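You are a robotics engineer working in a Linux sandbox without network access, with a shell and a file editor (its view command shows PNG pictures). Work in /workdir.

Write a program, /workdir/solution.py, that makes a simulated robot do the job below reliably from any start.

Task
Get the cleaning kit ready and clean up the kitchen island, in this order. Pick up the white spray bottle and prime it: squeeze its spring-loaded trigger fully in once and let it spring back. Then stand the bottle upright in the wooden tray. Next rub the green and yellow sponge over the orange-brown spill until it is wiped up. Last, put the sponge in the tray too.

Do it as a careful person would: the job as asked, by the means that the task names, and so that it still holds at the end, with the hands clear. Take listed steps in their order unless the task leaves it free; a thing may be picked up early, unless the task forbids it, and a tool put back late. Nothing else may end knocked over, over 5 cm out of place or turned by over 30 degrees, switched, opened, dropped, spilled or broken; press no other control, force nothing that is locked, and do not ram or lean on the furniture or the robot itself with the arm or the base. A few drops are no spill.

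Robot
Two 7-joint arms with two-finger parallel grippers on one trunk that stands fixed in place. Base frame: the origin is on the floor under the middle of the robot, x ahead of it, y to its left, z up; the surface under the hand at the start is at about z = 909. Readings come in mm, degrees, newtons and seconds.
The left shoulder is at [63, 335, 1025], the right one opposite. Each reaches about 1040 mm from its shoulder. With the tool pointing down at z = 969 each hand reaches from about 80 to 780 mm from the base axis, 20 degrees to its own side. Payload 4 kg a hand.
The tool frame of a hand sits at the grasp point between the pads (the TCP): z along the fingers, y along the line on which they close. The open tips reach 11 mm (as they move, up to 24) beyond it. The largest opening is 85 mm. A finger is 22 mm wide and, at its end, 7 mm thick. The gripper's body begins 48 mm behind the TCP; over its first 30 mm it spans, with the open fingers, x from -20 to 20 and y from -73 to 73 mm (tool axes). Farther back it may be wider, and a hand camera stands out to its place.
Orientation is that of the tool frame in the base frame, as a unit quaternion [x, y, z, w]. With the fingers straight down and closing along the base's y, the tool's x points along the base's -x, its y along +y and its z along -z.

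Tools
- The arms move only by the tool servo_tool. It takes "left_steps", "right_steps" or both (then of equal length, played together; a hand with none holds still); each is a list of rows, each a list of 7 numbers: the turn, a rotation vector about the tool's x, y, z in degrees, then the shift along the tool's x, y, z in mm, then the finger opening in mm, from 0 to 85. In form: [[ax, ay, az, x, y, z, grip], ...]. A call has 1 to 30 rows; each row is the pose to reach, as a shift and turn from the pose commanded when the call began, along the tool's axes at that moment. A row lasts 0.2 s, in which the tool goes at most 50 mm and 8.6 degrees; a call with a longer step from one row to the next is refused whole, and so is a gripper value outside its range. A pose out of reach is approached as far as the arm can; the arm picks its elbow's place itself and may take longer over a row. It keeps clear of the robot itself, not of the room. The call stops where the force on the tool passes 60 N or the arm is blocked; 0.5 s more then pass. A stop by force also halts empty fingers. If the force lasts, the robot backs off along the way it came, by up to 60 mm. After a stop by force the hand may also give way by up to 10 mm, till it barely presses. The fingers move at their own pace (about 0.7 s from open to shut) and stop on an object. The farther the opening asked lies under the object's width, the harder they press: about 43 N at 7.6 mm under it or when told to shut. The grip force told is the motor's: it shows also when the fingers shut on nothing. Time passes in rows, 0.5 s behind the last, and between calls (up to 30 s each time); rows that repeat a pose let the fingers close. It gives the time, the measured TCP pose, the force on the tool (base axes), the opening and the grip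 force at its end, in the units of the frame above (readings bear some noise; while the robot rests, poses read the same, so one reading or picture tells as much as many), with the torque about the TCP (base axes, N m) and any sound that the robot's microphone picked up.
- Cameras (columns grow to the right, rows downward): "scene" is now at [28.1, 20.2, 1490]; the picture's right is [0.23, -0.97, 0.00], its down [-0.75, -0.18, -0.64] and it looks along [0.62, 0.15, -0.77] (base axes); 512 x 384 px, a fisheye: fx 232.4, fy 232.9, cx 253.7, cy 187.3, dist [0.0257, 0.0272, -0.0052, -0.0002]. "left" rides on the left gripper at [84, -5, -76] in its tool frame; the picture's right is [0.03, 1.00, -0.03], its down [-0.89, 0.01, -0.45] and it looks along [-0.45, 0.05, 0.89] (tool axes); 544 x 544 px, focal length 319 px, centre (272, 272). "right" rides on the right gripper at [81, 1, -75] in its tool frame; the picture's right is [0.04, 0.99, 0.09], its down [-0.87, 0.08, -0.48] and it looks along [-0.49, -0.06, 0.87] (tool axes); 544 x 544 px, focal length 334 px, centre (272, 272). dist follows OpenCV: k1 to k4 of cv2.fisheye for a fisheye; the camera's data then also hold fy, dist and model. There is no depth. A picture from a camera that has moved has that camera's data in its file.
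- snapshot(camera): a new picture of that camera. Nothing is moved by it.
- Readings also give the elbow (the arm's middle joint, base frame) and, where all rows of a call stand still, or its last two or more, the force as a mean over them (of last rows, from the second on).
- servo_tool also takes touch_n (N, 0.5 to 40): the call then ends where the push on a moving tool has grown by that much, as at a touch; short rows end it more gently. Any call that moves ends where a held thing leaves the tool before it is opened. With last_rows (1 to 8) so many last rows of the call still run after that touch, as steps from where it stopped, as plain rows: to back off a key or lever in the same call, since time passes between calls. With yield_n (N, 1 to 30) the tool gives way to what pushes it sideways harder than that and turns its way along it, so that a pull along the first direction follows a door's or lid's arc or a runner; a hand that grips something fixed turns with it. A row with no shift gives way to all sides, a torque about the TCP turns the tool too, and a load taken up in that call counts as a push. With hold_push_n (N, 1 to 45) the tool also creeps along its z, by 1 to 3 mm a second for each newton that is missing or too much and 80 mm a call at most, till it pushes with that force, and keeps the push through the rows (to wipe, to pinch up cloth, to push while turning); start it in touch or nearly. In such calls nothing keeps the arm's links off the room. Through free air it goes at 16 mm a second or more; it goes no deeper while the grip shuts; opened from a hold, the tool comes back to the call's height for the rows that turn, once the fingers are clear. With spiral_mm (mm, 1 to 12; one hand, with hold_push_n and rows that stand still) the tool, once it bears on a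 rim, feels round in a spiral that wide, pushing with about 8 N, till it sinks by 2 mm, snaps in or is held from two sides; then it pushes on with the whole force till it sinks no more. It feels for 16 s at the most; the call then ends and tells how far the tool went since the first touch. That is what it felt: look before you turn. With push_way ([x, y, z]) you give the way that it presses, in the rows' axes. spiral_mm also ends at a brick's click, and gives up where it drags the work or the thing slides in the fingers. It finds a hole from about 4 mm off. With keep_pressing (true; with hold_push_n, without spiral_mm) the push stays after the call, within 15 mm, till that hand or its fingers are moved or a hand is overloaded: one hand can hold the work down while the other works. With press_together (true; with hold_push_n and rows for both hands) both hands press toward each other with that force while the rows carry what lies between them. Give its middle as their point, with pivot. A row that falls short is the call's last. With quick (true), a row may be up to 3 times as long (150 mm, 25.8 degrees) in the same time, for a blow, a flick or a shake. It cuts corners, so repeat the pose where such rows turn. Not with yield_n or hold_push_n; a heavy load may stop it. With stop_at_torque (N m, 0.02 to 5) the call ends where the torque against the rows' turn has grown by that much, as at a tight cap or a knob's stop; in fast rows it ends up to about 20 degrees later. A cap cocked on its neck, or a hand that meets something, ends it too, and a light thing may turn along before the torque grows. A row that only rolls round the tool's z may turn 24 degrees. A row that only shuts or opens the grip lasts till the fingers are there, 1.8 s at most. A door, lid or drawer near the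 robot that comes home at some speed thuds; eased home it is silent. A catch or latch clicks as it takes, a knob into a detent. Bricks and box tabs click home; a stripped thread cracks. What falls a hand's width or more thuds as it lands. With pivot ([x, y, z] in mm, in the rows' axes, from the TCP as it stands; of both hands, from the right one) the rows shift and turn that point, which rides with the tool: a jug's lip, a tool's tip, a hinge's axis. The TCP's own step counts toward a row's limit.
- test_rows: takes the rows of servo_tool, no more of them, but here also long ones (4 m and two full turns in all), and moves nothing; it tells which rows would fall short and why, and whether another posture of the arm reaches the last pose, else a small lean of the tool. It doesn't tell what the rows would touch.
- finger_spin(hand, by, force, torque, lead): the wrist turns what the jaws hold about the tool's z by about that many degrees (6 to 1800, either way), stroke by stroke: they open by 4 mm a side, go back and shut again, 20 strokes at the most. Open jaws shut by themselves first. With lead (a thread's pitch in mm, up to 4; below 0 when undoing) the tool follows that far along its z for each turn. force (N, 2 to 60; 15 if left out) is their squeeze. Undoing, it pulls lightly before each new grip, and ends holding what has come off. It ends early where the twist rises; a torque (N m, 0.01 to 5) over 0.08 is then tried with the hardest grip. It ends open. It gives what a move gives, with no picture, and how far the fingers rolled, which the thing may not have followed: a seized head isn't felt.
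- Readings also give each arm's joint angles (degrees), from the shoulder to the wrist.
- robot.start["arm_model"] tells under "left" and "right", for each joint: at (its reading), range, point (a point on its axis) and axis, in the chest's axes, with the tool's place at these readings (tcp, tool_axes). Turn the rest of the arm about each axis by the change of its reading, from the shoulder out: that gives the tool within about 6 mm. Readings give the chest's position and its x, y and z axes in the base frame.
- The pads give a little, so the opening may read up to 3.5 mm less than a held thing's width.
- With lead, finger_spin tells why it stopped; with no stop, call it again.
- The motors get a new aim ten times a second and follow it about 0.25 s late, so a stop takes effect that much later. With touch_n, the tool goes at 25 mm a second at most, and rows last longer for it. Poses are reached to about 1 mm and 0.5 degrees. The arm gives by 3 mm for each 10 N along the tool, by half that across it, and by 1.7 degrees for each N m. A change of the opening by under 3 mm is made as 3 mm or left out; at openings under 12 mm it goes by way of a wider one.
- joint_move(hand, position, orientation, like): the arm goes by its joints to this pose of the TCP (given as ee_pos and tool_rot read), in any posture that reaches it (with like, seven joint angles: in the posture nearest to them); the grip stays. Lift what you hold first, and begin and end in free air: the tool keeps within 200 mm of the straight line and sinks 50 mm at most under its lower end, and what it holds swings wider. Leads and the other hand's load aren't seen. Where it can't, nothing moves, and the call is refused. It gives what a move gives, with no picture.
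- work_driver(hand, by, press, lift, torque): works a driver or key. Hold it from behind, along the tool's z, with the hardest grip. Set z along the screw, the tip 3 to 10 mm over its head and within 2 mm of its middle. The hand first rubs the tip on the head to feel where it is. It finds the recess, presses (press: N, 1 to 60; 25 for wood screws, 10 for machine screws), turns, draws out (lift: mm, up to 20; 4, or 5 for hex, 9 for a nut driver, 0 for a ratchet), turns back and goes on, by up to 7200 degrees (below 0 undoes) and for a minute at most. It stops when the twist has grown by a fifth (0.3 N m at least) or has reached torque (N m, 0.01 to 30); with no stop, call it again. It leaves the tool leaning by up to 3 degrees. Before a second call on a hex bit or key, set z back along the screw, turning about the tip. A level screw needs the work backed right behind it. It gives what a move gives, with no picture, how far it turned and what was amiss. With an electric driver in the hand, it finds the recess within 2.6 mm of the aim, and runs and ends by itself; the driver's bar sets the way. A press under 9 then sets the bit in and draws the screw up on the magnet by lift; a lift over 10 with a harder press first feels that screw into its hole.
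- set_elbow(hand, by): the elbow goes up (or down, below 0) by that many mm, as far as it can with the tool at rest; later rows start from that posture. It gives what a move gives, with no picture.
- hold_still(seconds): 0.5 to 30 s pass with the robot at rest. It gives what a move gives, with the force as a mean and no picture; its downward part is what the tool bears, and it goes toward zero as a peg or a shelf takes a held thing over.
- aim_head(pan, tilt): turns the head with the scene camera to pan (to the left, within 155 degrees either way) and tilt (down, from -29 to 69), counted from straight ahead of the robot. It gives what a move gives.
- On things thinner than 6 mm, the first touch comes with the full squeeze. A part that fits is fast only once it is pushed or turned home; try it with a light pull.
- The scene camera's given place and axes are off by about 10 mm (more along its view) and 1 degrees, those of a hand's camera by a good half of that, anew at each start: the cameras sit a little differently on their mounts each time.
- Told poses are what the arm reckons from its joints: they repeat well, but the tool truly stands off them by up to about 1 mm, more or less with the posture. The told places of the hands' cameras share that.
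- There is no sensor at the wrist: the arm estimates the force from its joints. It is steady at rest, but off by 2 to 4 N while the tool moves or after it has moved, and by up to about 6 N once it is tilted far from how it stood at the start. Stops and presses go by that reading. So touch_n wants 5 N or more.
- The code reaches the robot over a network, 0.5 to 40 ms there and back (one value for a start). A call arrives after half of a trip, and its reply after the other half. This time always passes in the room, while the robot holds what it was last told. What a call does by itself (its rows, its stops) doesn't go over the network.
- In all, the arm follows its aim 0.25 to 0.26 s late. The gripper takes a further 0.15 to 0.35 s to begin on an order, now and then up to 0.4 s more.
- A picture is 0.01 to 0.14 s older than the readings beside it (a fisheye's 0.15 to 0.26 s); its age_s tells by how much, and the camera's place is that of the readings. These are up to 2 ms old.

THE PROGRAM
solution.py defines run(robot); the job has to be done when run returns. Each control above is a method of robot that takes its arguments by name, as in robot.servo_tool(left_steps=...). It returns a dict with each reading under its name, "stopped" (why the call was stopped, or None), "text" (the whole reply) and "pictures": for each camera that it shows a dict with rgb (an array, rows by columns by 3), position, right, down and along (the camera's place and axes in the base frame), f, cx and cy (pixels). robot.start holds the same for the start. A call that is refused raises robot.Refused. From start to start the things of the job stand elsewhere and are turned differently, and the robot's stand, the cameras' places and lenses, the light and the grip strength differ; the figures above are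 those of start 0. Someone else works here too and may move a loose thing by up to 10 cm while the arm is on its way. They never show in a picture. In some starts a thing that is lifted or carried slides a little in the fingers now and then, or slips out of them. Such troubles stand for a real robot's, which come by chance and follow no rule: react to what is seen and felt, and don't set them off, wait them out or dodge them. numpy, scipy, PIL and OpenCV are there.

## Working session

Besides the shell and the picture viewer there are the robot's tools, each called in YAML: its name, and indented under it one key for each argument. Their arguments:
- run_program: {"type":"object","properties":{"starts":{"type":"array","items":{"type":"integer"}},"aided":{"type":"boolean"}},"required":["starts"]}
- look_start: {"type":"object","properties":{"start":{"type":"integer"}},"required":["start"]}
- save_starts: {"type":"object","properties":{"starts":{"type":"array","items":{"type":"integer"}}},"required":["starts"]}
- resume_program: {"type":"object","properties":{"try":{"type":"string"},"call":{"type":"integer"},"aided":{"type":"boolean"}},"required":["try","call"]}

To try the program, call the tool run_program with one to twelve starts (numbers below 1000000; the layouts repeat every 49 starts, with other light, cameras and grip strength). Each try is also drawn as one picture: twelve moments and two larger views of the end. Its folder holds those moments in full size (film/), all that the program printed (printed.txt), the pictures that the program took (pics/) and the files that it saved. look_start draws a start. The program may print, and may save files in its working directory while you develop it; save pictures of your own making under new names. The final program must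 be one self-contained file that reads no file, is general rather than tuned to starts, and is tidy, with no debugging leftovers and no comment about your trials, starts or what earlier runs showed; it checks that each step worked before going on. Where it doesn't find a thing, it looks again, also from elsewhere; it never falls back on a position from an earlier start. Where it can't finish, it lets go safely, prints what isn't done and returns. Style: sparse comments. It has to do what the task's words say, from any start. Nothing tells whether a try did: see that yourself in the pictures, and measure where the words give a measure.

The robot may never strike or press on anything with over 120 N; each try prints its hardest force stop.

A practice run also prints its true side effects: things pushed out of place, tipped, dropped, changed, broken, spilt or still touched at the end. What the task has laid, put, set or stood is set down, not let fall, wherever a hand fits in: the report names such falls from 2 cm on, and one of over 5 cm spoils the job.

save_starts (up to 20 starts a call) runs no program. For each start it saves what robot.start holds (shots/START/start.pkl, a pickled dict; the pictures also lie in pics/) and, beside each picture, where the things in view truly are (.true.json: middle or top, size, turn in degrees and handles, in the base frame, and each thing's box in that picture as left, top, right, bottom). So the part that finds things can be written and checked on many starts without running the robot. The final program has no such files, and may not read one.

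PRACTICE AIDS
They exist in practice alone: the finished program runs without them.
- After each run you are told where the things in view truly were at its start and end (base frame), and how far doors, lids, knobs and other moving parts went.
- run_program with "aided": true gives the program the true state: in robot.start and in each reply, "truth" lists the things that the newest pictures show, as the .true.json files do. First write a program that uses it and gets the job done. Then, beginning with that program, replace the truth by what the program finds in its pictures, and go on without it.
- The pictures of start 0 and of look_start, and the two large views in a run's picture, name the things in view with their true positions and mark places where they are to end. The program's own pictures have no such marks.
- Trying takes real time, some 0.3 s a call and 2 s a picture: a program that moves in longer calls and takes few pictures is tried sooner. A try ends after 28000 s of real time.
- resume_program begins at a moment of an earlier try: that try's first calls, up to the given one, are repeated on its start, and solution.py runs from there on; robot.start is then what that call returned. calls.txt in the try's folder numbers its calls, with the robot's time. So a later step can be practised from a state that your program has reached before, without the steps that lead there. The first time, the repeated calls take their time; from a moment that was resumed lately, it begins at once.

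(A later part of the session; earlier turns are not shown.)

```bash
cd /workdir && cat src/c_bottle.py src/d_flat.py
```

```text
# ---------------------------------------------------------------- the bottle
# Its frame: origin under the middle of its foot, z up the neck, the nozzle toward -x.

BODY = ((0, 51, 27), (7, 53, 29), (99, 53, 29), (114, 49, 27), (130, 40.5, 24), (160, 25, 19), (182, 13.5, 13.5))
COLLAR_RADIUS = 16.3
TRIGGER_PIVOT = np.array([-35.3, 0.0, 248.0])
TRIGGER_TRAVEL = 20.0
BOTTLE_MIDDLE = np.array([0.0, 0.0, 130.0])
WHITE, TEAL = 1, 2


def ring(z, a, b, count=24):
    power = 1.0 if a == b else 0.8
    angle = np.linspace(0, 2 * np.pi, count, endpoint=False)
    round_ = np.column_stack([np.cos(angle), np.sin(angle)])
    return np.column_stack([np.sign(round_) * abs(round_) ** power * [a, b], np.full(count, z)])


def slab(profile, half):
    return np.array([(x, y, z) for x, z in profile for y in (-half, half)], float)


def label_strips(side, xs, bottom, top):
    xs = np.asarray(xs, float)
    ys = side * 29.2 * (1 - abs(xs / 53.2) ** 2.5) ** 0.4
    low, high = (np.column_stack([xs, ys, np.interp(xs, np.linspace(xs[0], xs[-1], len(z)), z)])
                 for z in (bottom, top))
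    return [(np.array([low[k], low[k + 1], high[k + 1], high[k]]), side * unit(np.cross(UP, low[k + 1] - low[k])))
            for k in range(len(xs) - 1)]


FRONT_LABEL = (-49, -43, -33, -18, 0, 18, 33, 43, 49)
LABELS = (label_strips(-1, FRONT_LABEL, (38, 53), (97.5,)) + label_strips(-1, FRONT_LABEL, (12,), (24, 31, 38, 37))
          + label_strips(1, (-40, -30, -15, 0, 15, 30, 40), (77.5,), (84.5,))
          + label_strips(1, (-44.5, -40), (14,), (84.5,)) + label_strips(1, (40, 44.5), (14,), (84.5,)))
BELLY = np.vstack([ring(*r) for r in BODY[:5]])
SHOULDER = np.vstack([ring(*r) for r in BODY[4:]])
NECK, COLLAR, STEM = (np.vstack([ring(z, r, r, 16) for z in zs]) for zs, r in
                      (((182, 207), 13.5), ((207, 225), COLLAR_RADIUS), ((225, 238), 10.5)))
HEAD = slab(((-44, 249), (-44, 268.5), (18, 266), (18, 236), (-12, 238)), 11.5)
SPUR = slab(((18, 236), (18, 266), (26, 264), (33, 257), (40, 229), (38, 226), (33, 226)), 11.5)
NOZZLE = slab(((-58, 251.5), (-58, 266), (-44, 266), (-44, 251.5)), 7.2)
TRIGGER = (slab(((-39, 247), (-31.5, 245), (-39, 222), (-45, 221)), 6.5),
           slab(((-39, 222), (-45, 221), (-43, 201.5), (-38.5, 201.5)), 6.5))
BOTTLE_HULL = np.vstack([BELLY, HEAD, SPUR, NOZZLE])


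def bottle_parts(eye, squeeze):
    """The bottle's convex parts with their colours, from far to near as seen from `eye`."""
    def stack(low, high, seen_from_high):
        return low + high if seen_from_high else high + low

    x, _, z = eye
    trigger = [((p - TRIGGER_PIVOT) @ rot_y(squeeze) + TRIGGER_PIVOT, TEAL) for p in TRIGGER]
    top = stack([(NECK, WHITE)], [(COLLAR, TEAL), (STEM, TEAL)], z > 207)
    top = stack(stack(trigger, top, x > -20), [(HEAD, WHITE)], z > 240)
    top = stack([(NOZZLE, TEAL)], stack(top, [(SPUR, WHITE)], x > 17), x > -44)
    labels = [(strip, TEAL) for strip, normal in LABELS if unit(eye - strip[0]) @ normal > 0.12]
    return stack([(BELLY, WHITE), (SHOULDER, WHITE)] + labels, top, z > 195)


class BottleSketch:
    """The bottle as it would show in a view, drawn in a window round it."""

    def __init__(self, view, T, squeeze=0.0):
        self.view, self.parts = view, []
        outline = view.project(apply(T, BOTTLE_HULL))
        self.low = np.clip(np.floor(outline.min(0)) - 6, -200, view.size + 190).astype(int)
        self.shape = np.clip(np.ceil(outline.max(0)) + 7, -190, view.size + 200).astype(int) - self.low
        self.zoom = 4 if self.shape.max() < 150 else 2
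        self.ids = np.zeros(self.shape[::-1] * self.zoom, np.uint8)
        for k, (points, colour) in enumerate(bottle_parts(apply(inv(T), view.eye), squeeze), 1):
            at = np.clip(view.project(apply(T, points)), -3e3, 3e3)
            hull = cv2.convexHull(at.astype(np.float32), returnPoints=False)[:, 0]
            cv2.fillConvexPoly(self.ids, np.round(self.fine(at[hull]) * 16).astype(np.int32), k, shift=4)
            self.parts.append((points[hull], at[hull], colour))
        self.colours = np.array([0] + [part[2] for part in self.parts])

    def fine(self, at):
        return (at - self.low + 0.5) * self.zoom - 0.5

    def part_at(self, at):
        column, row = np.clip(np.round(self.fine(at)), 0, self.shape * self.zoom - 1).astype(int).T
        return self.ids[row, column]

    def mask(self, colour):
        return cv2.resize(np.float32(self.colours == colour)[self.ids], tuple(self.shape), interpolation=cv2.INTER_AREA)

    def window(self, image, margin=0):
        move = np.float32([[1, 0, margin - self.low[0]], [0, 1, margin - self.low[1]]])
        return cv2.warpAffine(image, move, tuple(self.shape + 2 * margin))

    def edges(self):
        """Model points on visible edges, their outward image normals, and which of them bound teal."""
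        rows = []
        for k, (points, at, _) in enumerate(self.parts, 1):
            run = np.roll(at, -1, 0) - at
            ends = np.r_[0, np.cumsum(norm(run))]
            place = np.interp(np.arange(0.5, ends[-1], 6 / self.zoom), ends, np.arange(len(ends)))
            i, share = place.astype(int) % len(at), (place % 1)[:, None]
            rows.append(np.column_stack([points[i] * (1 - share) + np.roll(points, -1, 0)[i] * share,
                                         at[i] + run[i] * share, unit(run[i][:, ::-1] * [1, -1]), np.full(len(i), k)]))
        rows = np.vstack(rows)
        at, normal, own = rows[:, 3:5], rows[:, 5:7], rows[:, 7].astype(int)
        inner, outer = self.part_at(at - normal * 1.5 / self.zoom), self.part_at(at + normal * 3 / self.zoom)
        keep = (inner == own) & (self.colours[outer] < self.colours[own])
        keep &= sample(self.view.open, at + 2 * normal) * sample(self.view.open, at - 2 * normal) > 0.9
        return rows[keep, :3], normal[keep], self.colours[own[keep]] == TEAL

    def likeness(self):
        drawn = cv2.GaussianBlur(self.mask(TEAL) * self.window(self.view.open), (0, 0), 1.0)
        seen = cv2.GaussianBlur(self.window(self.view.teal), (0, 0), 0.7)
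        return float((drawn * seen).sum() / np.sqrt(((drawn ** 2).sum() + 2) * ((seen ** 2).sum() + 2)))


def slide_bottle(view, T, within, level=True):
    """Shifts a guess, by up to `within` mm across the view, to where its teal parts match best."""
    middle = apply(T, BOTTLE_MIDDLE)
    if (middle - view.eye) @ view.T[:3, 2] < 30:
        return T
    sketch = BottleSketch(view, T)
    scale = view.f[0] / norm(middle - view.eye)
    margin, blur = int(min(within * scale, 300)) + 2, max(1.0, min(within / 10, 4) * scale)
    drawn = cv2.GaussianBlur(sketch.mask(TEAL), (0, 0), blur)
    seen = cv2.GaussianBlur(sketch.window(view.teal, margin), (0, 0), blur)
    energy = cv2.matchTemplate(seen ** 2, np.ones_like(drawn), cv2.TM_CCORR)
    match = cv2.matchTemplate(seen, drawn, cv2.TM_CCORR) / np.sqrt(abs(energy) + (drawn ** 2).sum() + 1)
    if match.max() < 1e-3:
        return T
    target = view.project(middle) + np.array(np.unravel_index(match.argmax(), match.shape)[::-1]) - margin
    ways = np.eye(3)[:2] if level else view.T[:3, :2].T
    moved = middle.copy()
    for _ in range(4):
        J = view.project(moved + ways) - view.project(moved)
        moved += np.linalg.solve(J @ J.T + (0.15 * scale) ** 2 * np.eye(2), J @ (target - view.project(moved))) @ ways
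    return shifted(T, moved - middle)


def refine_bottle(views, guess, spread, squeeze=0.0, within=14.0):
    """Pulls the model's edges onto the pictures'. `spread` is the prior: shifts in mm, turns in degrees."""
    middle = apply(guess, BOTTLE_MIDDLE)

    def placed(x):
        return pose(middle + x[:3], turn(x[3:])) @ shifted(guess, -middle)

    x, prior = np.zeros(6), np.diag(1 / np.square(spread, dtype=float))
    for share in (1, 1, 0.8, 0.7, 0.6, 0.5, 0.4, 0.3, 0.2, 0.15, 0.1, 0.1):
        A, b, support = prior.copy(), -prior @ x, []
        for view in views:
            reach = np.clip(share * within * view.f[0] / norm(middle - view.eye), 2, 35)
            offsets = np.arange(-reach - 0.75, reach + 0.8, 0.5)
            points, normal, teal = BottleSketch(view, placed(x), squeeze).edges()
            if not len(points):
                continue
            at = view.project(apply(placed(x), points))
            line = at[:, None] + offsets[:, None] * normal[:, None]
            colour = np.stack([sample(view.log[..., c], line) for c in range(3)], -1)
            pale = (colour[..., 1] > -0.8) & (np.ptp(colour, axis=-1) < 0.3)
            change = np.tanh(norm(np.diff(colour, axis=1)) * pale[:, :-1] / 0.12)
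            strength = np.where(teal[:, None], -np.diff(sample(view.teal, line), axis=1) / 0.2, change)
            strength *= ndimage.minimum_filter1d(sample(view.open, line), 5, axis=1)[:, 1:] > 0.9
            mid = offsets[1:] - 0.25
            best = (strength * np.exp(-0.5 * (mid / reach) ** 2)).argmax(1)
            peak = np.maximum(strength, 1e-3) ** 2 * (abs(mid - mid[best, None]) < 1.1)
            miss = peak @ mid / peak.sum(1)
            weight = np.clip(strength[np.arange(len(best)), best] * 3 - 0.3, 0, 1) / (1 + (2 * miss / reach) ** 2) ** 2
            support += list(weight > 0.2)
            weight *= np.where(teal, 0.3, 0.15) / reach
            J = np.column_stack([((view.project(apply(placed(x + 0.01 * e), points)) - at) * normal).sum(1) / 0.01
                                 for e in np.eye(6)])
            A, b = A + J.T * weight @ J, b + J.T * weight @ miss
        x = x + np.linalg.solve(A, b)
    likeness = np.mean([BottleSketch(view, placed(x), squeeze).likeness() for view in views])
    return placed(x), 0.6 * likeness + 0.4 * np.sum(support) / max(len(support), 40)


def search_bottle(view, guesses, within, spread, level=True, tries=4):
    slid = []
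    for T in guesses:
        T = slide_bottle(view, slide_bottle(view, T, within, level), 20, level)
        slid.append((BottleSketch(view, T).likeness(), T))
    slid.sort(key=lambda item: -item[0])
    fits = [refine_bottle([view], T, spread) for _, T in slid[:tries]]
    best = max(fits, key=lambda fit: fit[1])[0]
    fits += [refine_bottle([view], best @ pose(rotation=rot_z(spin)), spread, within=8) for spin in (-6, 0, 6)]
    return max(fits, key=lambda fit: fit[1])


def standing_guesses(foot):
    return [pose(foot, rot_z(yaw)) for yaw in np.arange(0.0, 360, 20)]


def lying_guesses(under_middle):
    turns = [rot_z(yaw) @ turn([roll, 0, 0]) for yaw in np.arange(0.0, 360, 12) for roll in (90, -90)]
    return [pose(under_middle + 29 * UP - R @ BOTTLE_MIDDLE, R) for R in turns]


# ---------------------------------------------------------------- things that lie on the worktop

SPONGE = np.array([90.0, 60.0, 31.0])
TRAY_FLOOR, TRAY_WALL, TRAY_TOP = 9.0, 36.0, 55.0


class Patch:
    """A level rectangle: its pose (x along the long side) and its size."""

    def __init__(self, T, size):
        self.T, self.size, self.centre = T, np.array(size, float), T[:3, 3]

    @classmethod
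    def around(cls, points):
        centre, size, angle = cv2.minAreaRect(points[:, :2].astype(np.float32))
        return cls(pose([*centre, points[0, 2]], rot_z(angle + 90.0 * (size[1] > size[0]))), sorted(size)[::-1])

    def outside(self, points):
        """Level distance to the outline, negative inside."""
        over = abs(apply(inv(self.T), points)[..., :2]) - self.size / 2
        return norm(np.maximum(over, 0)) + np.minimum(over.max(-1), 0)

    def grid(self, step):
        xs, ys = (np.arange(-(s // 2 // step), s // 2 // step + 1) * step for s in self.size)
        return apply(self.T, box_corners(xs, ys, (0,)))


class Plan:
    """A view redrawn from straight above, on a grid that lies on the worktop."""

    def __init__(self, view, centre, half, cell):
        self.view, self.cell = view, cell
        x, y = np.meshgrid(*(np.arange(-h, h, cell) for h in np.broadcast_to(half, 2)), indexing="ij")
        self.points = np.dstack([x, y, 0 * x]) + centre

    def draw(self, image, height=0.0):
        at = self.view.project(self.points + height * UP).astype(np.float32)
        return cv2.remap(np.float32(image) * self.view.open, at, None, cv2.INTER_LINEAR)

    def blobs(self, mask, thinnest):
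        n = int(thinnest / self.cell) | 1
        mask = cv2.morphologyEx(np.uint8(mask), cv2.MORPH_OPEN, cv2.getStructuringElement(cv2.MORPH_ELLIPSE, (n, n)))
        labels, _ = ndimage.label(mask)
        return [labels == k + 1 for k in np.argsort(-np.bincount(labels.ravel())[1:])[:8]]

    def footprint(self, colour, heights, thinnest):
        """Outline of an upright-sided thing: the ground whose verticals show its colour at all these heights."""
        solid = np.all([ndimage.binary_fill_holes(self.draw(colour, h) > 0.5) for h in heights], 0)
        seen = np.all([self.draw(1.0, h) > 0.5 for h in heights], 0)
        seen = ndimage.binary_erosion(seen, iterations=2)
        return [Patch.around(self.points[blob]) for blob in self.blobs(solid, thinnest) if seen[blob].mean() > 0.99]


def find_worktop(plan):
    view = plan.view
    plain = (abs(view.red) < 0.07) & (abs(view.blue) < 0.09) & (view.light > -0.25) & (view.light < 0.2)
    blobs = plan.blobs(plan.draw(plain) > 0.5, 110)
    if not blobs:
        return None
    return Patch.around(plan.points[blobs[0]])


def find_tray(plan, worktop):
    view = plan.view
    warmth = cv2.GaussianBlur(view.red - view.blue, (0, 0), 0.8) * (view.red > 0.08)
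    on_top = worktop.outside(plan.points) < 15
    cores = plan.blobs((plan.draw(warmth) > 0.25) & on_top, 130)
    for core in cores:
        typical = np.median(plan.draw(warmth)[core])
        for share in (0.55, 0.7, 0.8):
            wood = [ndimage.binary_fill_holes(plan.draw(warmth, h) > share * typical) for h in (2, TRAY_WALL)]
            for blob in plan.blobs(wood[0] & wood[1] & on_top, 20)[:1]:
                tray = Patch.around(plan.points[blob])
                filled = blob.sum() * plan.cell ** 2 / tray.size.prod()
                if 330 < tray.size[0] < 520 and 210 < tray.size[1] < 360 and filled > 0.85:
                    return tray
    return None


def sponge_colours(view):
    green = (view.red < -0.2) & (view.blue < -0.1) & (view.blue < 0.3 * view.red) & (view.light > -1.6)
    yellow = (view.blue < -0.3) & (view.red < -0.25 * view.blue) & (view.light > -1.3)
    return green, yellow


def find_sponge(plan, worktop):
    green, yellow = sponge_colours(plan.view)
    either = cv2.morphologyEx(np.uint8(green | yellow), cv2.MORPH_CLOSE, np.ones((3, 3)))
    slack = 12 if plan.view.dist is None else 32
    for colour, heights in ((green, (24, 30)), (either, (3, 30))):
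        for patch in plan.footprint(colour, heights, 12):
            if abs(patch.size - SPONGE[:2]).max() < slack and worktop.outside(patch.centre) < 0:
                return Patch(patch.T, SPONGE[:2])
    return None


def find_spill(plan, allowed, faintest=0.14, thinnest=12):
    """Points of the worktop that are stained orange-brown."""
    view = plan.view
    warmth = cv2.GaussianBlur(view.red - view.blue, (0, 0), 1.0)
    stain = (warmth > faintest) & (view.red > 0.18 * warmth) & (view.light > -0.6)
    rim = ~ndimage.binary_erosion(allowed, iterations=2)
    blobs = [b for b in plan.blobs((plan.draw(stain) > 0.5) & allowed, thinnest) if rim[b].mean() < 0.15]
    return [plan.points[b] for b in blobs]
```

```bash
cd /workdir && cat src/e_world.py src/f_rig.py src/g_plan.py
```

```text
# ---------------------------------------------------------------- what is where, and where the arms may go

def box_distance(points, low, high):
    over = np.maximum(np.subtract(low, points), points - np.array(high))
    return norm(np.maximum(over, 0)) + np.minimum(over.max(-1), 0)


BOTTLE_BOXES = (((-53, -29, 0), (53, 29, 120)), ((-44, -25, 120), (44, 25, 150)), ((-30, -20, 150), (30, 20, 178)),
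                ((-16, -16, 178), (16, 16, 240)), ((-58, -12, 226), (41, 12, 270)), ((-45, -7, 201), (-31, 7, 250)))
WRIST_BALLS = [(0, 0, z, 56) for z in (-310, -265, -220, -178)] + [(56, y, -158, 32) for y in (-25, 25)]
PALM_BALLS = [(0, 0, -130, 44), (0, 0, -100, 42), (84, 0, -90, 32), (60, 0, -115, 25)]
LOAD_BALLS = {"bottle": np.array([(-25, 0, 32, 34), (25, 0, 32, 34), (-25, 0, 85, 34), (25, 0, 85, 34),
                                  (0, 0, 145, 36), (-15, 0, 205, 32), (-35, 0, 250, 28), (20, 0, 245, 26)]),
              "sponge": np.array([(-22, 0, 15, 36), (22, 0, 15, 36)])}


@dataclass
class World:
    arms: dict
    joints: dict
    openings: dict
    level: float
    worktop: Patch = None
    tray: Patch = None
    bottle: np.ndarray = None
    sponge: np.ndarray = None
    spill: np.ndarray = None
    holder: str = None
    held: str = None
    grasp: np.ndarray = None  # the holder's tool pose in the held thing's frame

    def posed(self, side, q, **changes):
        return replace(self, joints={**self.joints, side: q}, **changes)

    def balls(self, side, q, loaded=True):
        """Spheres that cover the arm; the first eight are the fingers."""
        T, points, _ = self.arms[side].forward(q)
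        y, tip = self.openings[side] / 2, tip_reach(self.openings[side])
        finger = ((y + 3, tip - 10, 14), (y + 7, tip - 30, 17), (y + 12, tip - 54, 24), (40, -72, 28))
        local = np.array([(0, s * y, z, r) for y, z, r in finger for s in (1, -1)] + PALM_BALLS + WRIST_BALLS, float)
        if loaded and self.holder == side:
            load = LOAD_BALLS[self.held]
            local = np.vstack([local, np.column_stack([apply(inv(self.grasp), load[:, :3]), load[:, 3]])])
        hand = np.einsum("nij,sj->nsi", T[:, :3, :3], local[:, :3]) + T[:, None, :3, 3]
        share = np.linspace(0, 1, 7)[None, 1:, None]
        links = [points[:, a, None] * (1 - share) + points[:, a + 2, None] * share for a in (1, 3)]
        return np.concatenate([hand] + links, 1), np.r_[local[:, 3], np.full(12, 62.0)]

    def clearance(self, side, q, near=None):
        """Least gap round the arm in each posture. The fingers may close in on the thing named by `near`."""
        centres, radii = self.balls(side, q, loaded=near is None)
        gaps = {"worktop": centres[..., 2] - self.level + 4,
                "trunk": box_distance(centres, (-60, -70, 0), (70, 70, 1600))}
        others, sizes = self.balls(OTHER[side], self.joints[OTHER[side]], loaded=False)
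        gaps["arm"] = (norm(centres[:, :, None] - others) - sizes).min(-1)
        if self.tray is not None:
            out, up = self.tray.outside(centres), centres[..., 2] - self.level
            at_end = abs(apply(inv(self.tray.T), centres)[..., 0]) > self.tray.size[0] / 2 - 20 - radii
            wall = np.hypot(np.maximum(abs(out + 7) - 9, 0), np.maximum(up - np.where(at_end, TRAY_TOP, 42), 0))
            gaps["tray"] = wall
        if self.bottle is not None:
            local = apply(inv(self.bottle), centres)
            gaps["bottle"] = np.min([box_distance(local, *box) for box in BOTTLE_BOXES], 0)
        if self.sponge is not None:
            gaps["sponge"] = box_distance(apply(inv(self.sponge), centres), SPONGE * (-0.5, -0.5, 0),
                                          SPONGE * (0.5, 0.5, 1))
        if self.holder == side:
            gaps.pop(self.held, None)
        if near in gaps:
            gaps[near][:, :10] = np.inf
        return (np.min(list(gaps.values()), 0) - radii).min(1)

    def strain(self, side, q):
        """How awkward postures are: near joint limits, stretched, or with the wrist straight."""
        return (np.maximum(35 - self.arms[side].slack(q), 0) * 3 + np.maximum(25 - abs(q[..., 5]), 0) * 3
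                + abs(q[..., 4]) * 0.1 + abs(q[..., 6]) * 0.1 + abs(q[..., 2]) * 0.4)

    def options(self, side, goals, near=None, gap=0.0, swivels=(0,)):
        """Free postures for the goal poses, the index of each one's goal, and its strain."""
        q, index = self.arms[side].postures(np.array(goals), swivels)
        if len(q):
            free = np.concatenate([self.clearance(side, q[k:k + 500], near) for k in range(0, len(q), 500)]) > gap
            q, index = q[free], index[free]
        return q, index, self.strain(side, q)

    def rehearse(self, side, q, poses, near=None):
        """The posture after straight moves through the poses, or None where the arm can't follow."""
        arm, path = self.arms[side], [np.atleast_2d(q)]
        for goal in through(poses, 35, 7):
            q, reached = arm.follow(path[-1], goal, 2)
            if not reached[0] or arm.slack(q)[0] < 5 or q[0, 3] < 14 or abs(q - path[-1]).max() > 30:
                return None
            path.append(q)
        return q[0] if self.clearance(side, np.vstack(path[1:]), near).min() > 0 else None

    def route(self, side, goal):
        """Postures that lead to `goal` by straight, collision-free joint moves."""
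        arm, start = self.arms[side], self.joints[side]
        raised = [np.r_[q[0], q[1] - lean, q[2], q[3] - fold, q[4:]] for q in (start, goal, (start + goal) / 2)
                  for lean, fold in ((10, 0), (22, 0), (20, -15), (15, 20), (38, 0), (40, -25), (30, 35))]
        tall = [np.r_[a[0], -12, 0, 65, b[4:]] for a in (start, goal) for b in (start, goal)]
        nodes = np.vstack([start, goal, np.clip(raised + tall, arm.low + 8, arm.high - 8)])
        room = self.clearance(side, nodes)
        keep = (room > 25) | (np.arange(len(nodes)) < 2)
        nodes, room = nodes[keep], room[keep]

        def free(a, b):
            far = abs(nodes[b] - nodes[a]).max()
            share = np.linspace(0, 1, int(far / 2.5) + 3)
            wanted = np.minimum(np.minimum(room[a] + 0.5 * far * share, room[b] + 0.5 * far * (1 - share)) - 3, 22)
            return np.all(self.clearance(side, nodes[a] + np.outer(share, nodes[b] - nodes[a])) > wanted)

        cost = abs(nodes[:, None] - nodes).max(-1) + 25
        queue, settled = [(0.0, 0.0, [0])], set()
        while queue:
            _, spent, way = queue.pop(queue.index(min(queue)))
            last = way[-1]
            if last in settled or (len(way) > 1 and not free(way[-2], last)):
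                continue
            if last == 1:
                return nodes[way]
            settled.add(last)
            queue += [(spent + cost[last, k] + cost[k, 1] * (k != 1), spent + cost[last, k], way + [k])
                      for k in range(len(nodes)) if k not in settled]
        return None

    def bare_spots(self, radius, ignore):
        """Places on the open worktop with that much room round them."""
        spots = self.worktop.grid(45)
        spots[:, 2] = self.level
        room = np.minimum(-self.worktop.outside(spots) - 50, self.tray.outside(spots))
        for name, outline in (("bottle", LOAD_BALLS["bottle"]), ("sponge", LOAD_BALLS["sponge"])):
            if name != ignore and getattr(self, name) is not None:
                points = apply(getattr(self, name), outline[:, :3])
                room = np.minimum(room, norm((spots[:, None] - points)[..., :2]).min(1) - 36)
        if self.spill is not None and len(self.spill):
            room = np.minimum(room, norm((spots[:, None] - self.spill[::10])[..., :2]).min(1))
        return spots[(room > radius) & (norm(spots[:, :2]) < 1000)]

    def tray_spots(self, margin):
        spots = self.tray.grid(18)
        spots[:, 2] = self.level + TRAY_FLOOR
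        return spots[self.tray.outside(spots) < -margin]

    def ground(self, point):
        in_tray = self.tray is not None and self.tray.outside(point) < -10
        return self.level + TRAY_FLOOR * in_tray


# ---------------------------------------------------------------- moving the robot

class Trouble(Exception):
    """A step didn't work out; the job looks again and goes on from what it finds."""


class Rig:
    PARKED = np.array([-70.0, -10, 0, 80, 0, 75, 0])

    def __init__(self, robot):
        self.robot, self.state = robot, {}
        start = robot.start
        arms = {side: Arm(side, start["arm_model"][side], np.array(start["chest position"])) for side in SIDES}
        self.world = World(arms, {}, {}, NOMINAL_LEVEL)
        self.take_in(start)
        self.grip = {side: 85.0 for side in SIDES}
        self.mount = {side: inv(self.tool(side)) @ View(start["pictures"][side]).T for side in SIDES}

    def take_in(self, reply):
        self.state.update(reply)
        world = self.world
        for side in SIDES:
            world.joints[side] = np.array(self.state[side + "_joint angles"], float)
            world.openings[side] = float(self.state[side + "_grip_width"])
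        if world.holder:
            setattr(world, world.held, self.tool(world.holder) @ inv(world.grasp))
        return reply

    def call(self, control, **arguments):
        reply = self.take_in(getattr(self.robot, control)(**arguments))
        dev_call(self, control, arguments, reply)  #DEV
        return reply

    def tool(self, side):
        return pose(self.state[side + "_ee_pos"], Rotation.from_quat(self.state[side + "_tool_rot"]).as_matrix())

    def play(self, side, poses, grips=None, **settings):
        """One servo row for each pose; gives the reason if the call was stopped."""
        grips = [self.grip[side]] * len(poses) if grips is None else grips
        self.grip[side] = float(grips[-1])
        for k in range(0, len(poses), 30):
            steps = [inv(self.tool(side)) @ T for T in poses[k:k + 30]]
            rows = [[*map(float, [*rotvec(S[:3, :3]), *S[:3, 3], g])] for S, g in zip(steps, grips[k:])]
            reply = self.call("servo_tool", **{side + "_steps": rows}, **settings)
            if reply["stopped"]:
                return reply["stopped"]
        return None

    def glide(self, side, *goals, step=30.0):
        stopped = self.play(side, through([self.tool(side), *goals], step, min(step / 4.5, 7)))
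        miss = inv(self.tool(side)) @ goals[-1]
        if stopped or norm(miss[:3, 3]) > 7 or norm(rotvec(miss[:3, :3])) > 4:
            raise Trouble(f"the {side} hand fell short: {stopped}")

    def jaws(self, side, opening):
        self.play(side, [self.tool(side)] * 2, [opening] * 2)
        return self.world.openings[side]

    def swing(self, side, q, goal=None):
        arm, start = self.world.arms[side], self.world.joints[side]
        poses = arm.forward(np.linspace(start, q, 15))[0]
        way = poses[:, :3, 3]
        bow = norm(way - np.linspace(way[0], way[-1], 15)).max()
        if bow > 160 or way[:, 2].min() < min(way[0, 2], way[-1, 2]) - 35:
            self.swing(side, (start + q) / 2)
            return self.swing(side, q, goal)
        goal = poses[-1] if goal is None else goal
        reply = self.call("joint_move", hand=side, position=goal[:3, 3].tolist(), like=list(map(float, q)),
                          orientation=Rotation.from_matrix(goal[:3, :3]).as_quat().tolist())
        if reply["stopped"]:
            raise Trouble(f"the {side} arm was stopped: {reply['stopped']}")

    def travel(self, side, q, goal=None):
        if goal is None and abs(q - self.world.joints[side]).max() < 6:
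            return
        way = self.world.route(side, q)
        if way is None:
            raise Trouble(f"no free way for the {side} arm")
        for via in way[1:-1]:
            self.swing(side, via)
        self.swing(side, q, goal)

    def park(self, side):
        self.travel(side, self.PARKED)


# ---------------------------------------------------------------- choosing grasps and places

CARRY_HEIGHT = 80.0


def backed(T, by, up=0.0):
    return shifted(T @ pose((0, 0, -by)), up * UP)


def tilt(T):
    return np.degrees(np.arccos(np.clip(T[2, 2], -1, 1)))


def placements(spots, yaws):
    T = np.tile(np.eye(4), (len(spots), len(yaws), 1, 1))
    T[..., :3, :3], T[..., :3, 3] = rot_z(np.asarray(yaws, float)), np.asarray(spots)[:, None]
    return T.reshape(-1, 4, 4)


def least(count, index, cost):
    best = np.full(count, np.inf)
    np.minimum.at(best, index, cost)
    return best


def ranked(cost, limit):
    return [k for k in np.argsort(cost)[:limit] if np.isfinite(cost[k])]


@dataclass
class Grasp:
    """A way to take a thing; the poses are the tool's, in the thing's frame."""
    T: np.ndarray
    approach: list
    opening: float
    widths: tuple
    cost: float


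def body_grasps():
    grasps = []
    for yaw, height, cost in ((180.0, 80, 0), (0.0, 62, 60)):
        for pitch in (14.0, 24.0):
            T = pose(rot_z(yaw) @ [-10, 0, height], hand_axes(yaw, pitch))
            grasps.append(Grasp(T, [backed(T, 115, 85), backed(T, 70)], 85, (48, 64), cost + 2 * pitch))
    return grasps


def neck_grasps(pitches=(4.0, 14.0)):
    """From any side on which the trigger isn't in a finger's way."""
    grasps = []
    for yaw in (0, *range(70, 291, 10)):
        for pitch in pitches:
            T = pose(rot_z(float(yaw)) @ [-8, 0, 189], hand_axes(float(yaw), pitch))
            grasps.append(Grasp(T, [backed(T, 125, 10), backed(T, 55 if yaw else 75, -3), backed(T, 0, -3)], 56,
                                (20, 40), 2 * pitch + 40 * (abs(yaw - 180) > 85)))
    return grasps


def trigger_pinch(yaw, x=-14.5):
    """One pad before the trigger, the other behind the collar and under the head's spur."""
    return pose(rot_z(yaw) @ [-6, 0, 0] + [x, 0, 209], hand_axes(yaw, 0.0))


def sponge_grasps():
    grasps = []
    for yaw in (0.0, 180.0):
        for pitch in (90.0, 78.0, 66.0, 56.0, 46.0):
            axes = hand_axes(yaw, pitch)
            T = pose([0, 0, 10 + 8 * axes[2, 0]] - tip_reach(45) * axes[:, 2] + 10 * axes[:, 2] * [1, 1, 0], axes)
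            grasps.append(Grasp(T, [backed(T, 60, 70), shifted(T, 38 * UP)], 85, (25, 66), (90 - pitch) ** 2 / 10))
    return grasps


def ways_to_take(world, name, grasps, sides=SIDES):
    """Yields side, grasp, the posture at the thing and the posture to begin from, easiest first."""
    thing, found = getattr(world, name), []
    for side in sides:
        alone = world.posed(OTHER[side], Rig.PARKED)
        q, index, strain = alone.options(side, [thing @ g.T for g in grasps], name, swivels=(0, 25, -20))
        found += [(s + grasps[k].cost, side, grasps[k], posture) for posture, k, s in zip(q, index, strain)]
    for _, side, grasp, q in sorted(found, key=lambda item: item[0]):
        alone = world.posed(OTHER[side], Rig.PARKED)
        begin = alone.rehearse(side, q, [thing @ T for T in [grasp.T] + grasp.approach[::-1]], name)
        if begin is not None and alone.clearance(side, begin)[0] > 8:
            yield side, grasp, q, begin


def holding(world, name, side, grasp, q):
    return world.posed(OTHER[side], Rig.PARKED).posed(side, q, holder=side, held=name, grasp=grasp.T)


def aloft(world, T, height=CARRY_HEIGHT):
    return shifted(T, (world.level + height - apply(T, BOTTLE_HULL)[:, 2].min()) * UP)


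def carry_path(world, goal):
    """Tool poses that lift the held bottle, take it over `goal` and stand it upright on the way."""
    tools = between(world.bottle @ world.grasp, goal @ world.grasp, 120, 20)
    bottles = [world.bottle] + [T @ inv(world.grasp) for T in tools]
    return [aloft(world, T) @ world.grasp for T in bottles]


def carried(world, goal):
    """The world once the held bottle hangs over `goal`, or None if the arm can't take it there."""
    side, path = world.holder, carry_path(world, goal)
    q = world.rehearse(side, world.joints[side], [world.bottle @ world.grasp, path[0]], "bottle")
    q = q if q is None else world.rehearse(side, q, path)
    return None if q is None else world.posed(side, q, bottle=aloft(world, goal))


def withdrawal(T):
    return [backed(T, 75), backed(T, 115, 60)]


def first_to_stand_on(world, goals, cost):
    """The cheapest goal pose at which the holder can stand the bottle down and draw back."""
    side = world.holder
    _, index, strain = world.options(side, goals @ world.grasp, "bottle")
    spin = abs(wrap(heading((goals @ world.grasp)[:, :3, 1]) - heading((world.bottle @ world.grasp)[:3, 1])))
    cost = cost + least(len(goals), index, strain) + 0.3 * spin
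    for _ in range(14):
        for k in ranked(cost, 1):
            after, tool = carried(world, goals[k]), goals[k] @ world.grasp
            path = after and [after.bottle @ world.grasp, tool] + withdrawal(tool)
            if after and after.rehearse(side, after.joints[side], path, "bottle") is not None:
                return goals[k], cost[k]
            cost[(norm(goals[:, :3, 3] - goals[k, :3, 3]) < 70) & (goals[:, :3, 0] @ goals[k, :3, 0] > 0.95)] = np.inf
    return None, np.inf


def bottle_place_in_tray(world):
    """Well inside the walls, and leaving the part nearest to the wiping hand free for the sponge."""
    goals = placements(world.tray_spots(75), np.arange(0, 360, 15))
    foot = np.einsum("nij,pj->npi", goals[:, :3, :3], ring(*BODY[1], 12)) + goals[:, None, :3, 3]
    margin = -world.tray.outside(foot).max(1)
    spots = world.tray_spots(75)
    for_sponge = spots[norm(spots - world.arms["right"].shoulder * [1, 0.5, 1]).argmin()]
    apart = norm(goals[:, :3, 3] - for_sponge)
    fit = (margin > 36) & (apart > 110)
    cost = 3 * np.maximum(62 - margin, 0) + 1.2 * np.maximum(230 - apart, 0)
    return first_to_stand_on(world, goals[fit], cost[fit])[0]


def priming_place(world):
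    """Where to hold the bottle so that the other hand gets at the trigger: the bottle's pose and the pinch's side."""
    holder, helper = world.holder, OTHER[world.holder]
    facing = np.arange(-15, 106, 15) * -SIDES[holder] - heading(world.grasp[:3, 2])
    goals = placements(world.bare_spots(60, "bottle") + CARRY_HEIGHT * UP, facing)
    pinch_yaw = float(np.round(heading(world.grasp[:3, 2]) / 180) * 180 + 90 * SIDES[holder])
    pinch = trigger_pinch(pinch_yaw)
    cost = 0.12 * norm(goals[:, :3, 3] - world.bottle[:3, 3]) + 0.05 * norm(goals[:, :3, 3] - world.tray.centre)
    cost += 0.4 * abs(wrap(heading(goals[:, :3, 0]) - heading(world.bottle[:3, 0])))
    for side, tool in ((holder, world.grasp), (helper, pinch), (helper, backed(pinch, 120))):
        q, index = world.arms[side].postures(goals @ tool)
        cost += least(len(goals), index, world.strain(side, q))
    for k in ranked(cost, 90)[::3]:
        after = carried(world, goals[k])
        if after and pinch_posture(after, pinch_yaw) is not None:
            return after, pinch_yaw
    return None, None


def pinch_posture(world, pinch_yaw):
    helper, pinch = OTHER[world.holder], world.bottle @ trigger_pinch(pinch_yaw)
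    postures, _, strain = world.options(helper, [pinch], "bottle", swivels=(0, 25))
    for q in postures[np.argsort(strain)]:
        begin = world.rehearse(helper, q, [pinch, backed(pinch, 120, 15)], "bottle")
        if begin is not None:
            return begin
    return None


def handy_place(world, holder):
    """Where to stand the held bottle so that `holder` can take it by its body."""
    grasp = body_grasps()[0]
    goals = placements(world.bare_spots(95, "bottle"), np.arange(0, 360, 15))
    off_line = abs(wrap(heading(-goals[:, :3, 0]) + 40 * SIDES[holder]))
    cost = 0.3 * norm(goals[:, :2, 3] - (650, 0)) + 0.1 * norm(goals[:, :3, 3] - world.bottle[:3, 3]) + 0.8 * off_line
    goals, cost = goals[np.argsort(cost)[:1500]], np.sort(cost)[:1500]
    later = replace(world, holder=None, bottle=None).posed(OTHER[holder], Rig.PARKED)
    extra = 0
    for T in (grasp.T, grasp.approach[0]):
        _, index, strain = later.options(holder, goals @ T, gap=5)
        extra = extra + least(len(goals), index, strain)
    return first_to_stand_on(world, goals, cost + np.minimum(extra, 400))


def tray_hand(world):
    return min(SIDES, key=lambda side: norm(world.tray.centre - world.arms[side].shoulder))


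def plan_bottle(world, primed):
    """How to take the bottle next, and whether that grasp serves all the way to the tray."""
    upright = tilt(world.bottle) < 10
    direct = (body_grasps() if upright else []) + (neck_grasps() if primed else [])
    for side, grasp, q, begin in itertools.islice(ways_to_take(world, "bottle", direct), 8):
        after = holding(world, "bottle", side, grasp, q)
        after = after if primed else priming_place(after)[0]
        if after and bottle_place_in_tray(after) is not None:
            return side, grasp, begin, True
    plans = []
    for count, (side, grasp, q, begin) in enumerate(ways_to_take(world, "bottle", neck_grasps())):
        if any(side == p[1] and abs(begin - p[3]).max() < 25 for p in plans):
            continue
        cost = handy_place(holding(world, "bottle", side, grasp, q), tray_hand(world))[1]
        plans.append((cost + grasp.cost + world.strain(side, q), side, grasp, begin))
        if len(plans) >= (8 if min(p[0] for p in plans) < 500 else 20):
            break
    if not plans or not np.isfinite(min(p[0] for p in plans)):
        raise Trouble("no way to take the bottle")
    return *min(plans, key=lambda p: p[0])[1:], False


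def wipe_strokes(sponge, stain):
    """Sponge poses that rub to and fro over the stained points, lane by lane."""
    local = apply(inv(sponge), stain)[:, :2]
    low, high = local.min(0), local.max(0)
    middle, half = (low + high) / 2, (high - low) / 2
    side = max(half[0] - 22, 8)
    lanes = np.linspace(-side, side, int(np.ceil(2 * side / 30)) + 1)
    stops = [(x, way * (half[1] + 18)) for x in lanes for way in (-1, 1, -1)]
    return [sponge @ pose((*(middle + stop), 0)) for stop in stops]


def wiping_pose(world):
    """The held sponge's pose on the spill, the posture over its first stroke, and the strain of it."""
    side = world.holder
    goals = placements([[*world.spill.mean(0)[:2], world.level]], np.arange(0, 360, 15))
    postures, index, strain = world.options(side, goals @ world.grasp, "sponge")
    for k in ranked(strain + 0.15 * abs(postures - world.joints[side]).max(1), 16):
        tools = [T @ world.grasp for T in [goals[index[k]]] + wipe_strokes(goals[index[k]], world.spill)[::-1]]
        begin = world.rehearse(side, postures[k], tools + [shifted(tools[-1], 70 * UP)], "sponge")
        if begin is not None:
            return goals[index[k]], begin, strain[k]
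    return None, None, np.inf


def first_to_lay_on(world, goals, cost):
    """The cheapest goal pose at which the holder can lay the sponge down, the posture over it, and the cost."""
    side = world.holder
    world = replace(world, openings={**world.openings, side: 78.0})
    postures, index, strain = world.options(side, goals @ world.grasp, "sponge", gap=3)
    cost = cost[index] + strain + 0.1 * abs(postures - world.joints[side]).max(1)
    if world.bottle is not None and len(postures):
        centres, radii = world.balls(side, postures)
        gap = (box_distance(apply(inv(world.bottle), centres), (-55, -29, 0), (55, 29, 270)) - radii).min(1)
        cost += 4 * np.maximum(50 - gap, 0)
    for k in ranked(cost, 30):
        tool = goals[index[k]] @ world.grasp
        begin = world.rehearse(side, postures[k], [tool, shifted(tool, 95 * UP)], "sponge")
        if begin is not None:
            return goals[index[k]], begin, cost[k]
    return None, None, np.inf


def sponge_place_in_tray(world):
    goals = placements(world.tray_spots(60), heading(world.tray.T[:3, 0]) + np.arange(0, 360, 15))
    rim = np.einsum("nij,pj->npi", goals[:, :3, :3], box_corners((-45, 0, 45), (-32, 32), (0,))) + goals[:, None, :3, 3]
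    margin = -world.tray.outside(rim).max(1)
    apart = box_distance(apply(inv(world.bottle), rim), *BOTTLE_BOXES[0]).min(1)
    fit = (margin > 29) & (apart > 25)
    return first_to_lay_on(world, goals[fit], (4 * np.maximum(55 - margin, 0) + np.maximum(70 - apart, 0))[fit])


def sponge_relay(world, side):
    """A place on the worktop from which `side` can take the sponge with ease."""
    goals = placements(world.bare_spots(85, "sponge"), np.arange(0, 360, 20))
    later = replace(world, holder=None, sponge=None).posed(OTHER[side], Rig.PARKED)
    cost = np.full(len(goals), np.inf)
    for flip in (0.0, 180.0):
        total = 0
        for grasp in sponge_grasps()[1:4:2]:
            _, index, strain = later.options(side, goals @ pose(rotation=rot_z(flip)) @ grasp.T, gap=3)
            total = total + least(len(goals), index, strain) / 2
        cost = np.minimum(cost, total)
    fit = np.isfinite(cost)
    return first_to_lay_on(world, goals[fit], (cost + 0.1 * norm(goals[:, :3, 3] - world.sponge[:3, 3]))[fit])


def plan_sponge(world, wiped):
    """The grasp that does most of what is left without laying the sponge down in between."""
    plans = []
    for side, grasp, q, begin in ways_to_take(world, "sponge", sponge_grasps()):
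        if any(side == p[1] and grasp.cost == p[2].cost for p in plans):
            continue
        after = holding(world, "sponge", side, grasp, q)
        cost = grasp.cost + world.strain(side, q) + min(sponge_place_in_tray(after)[2], 2000 if wiped else 500)
        plans.append((cost + (0 if wiped else min(wiping_pose(after)[2], 1200)), side, grasp, begin))
    return min(plans, key=lambda p: p[0])[1:] if plans else None
```

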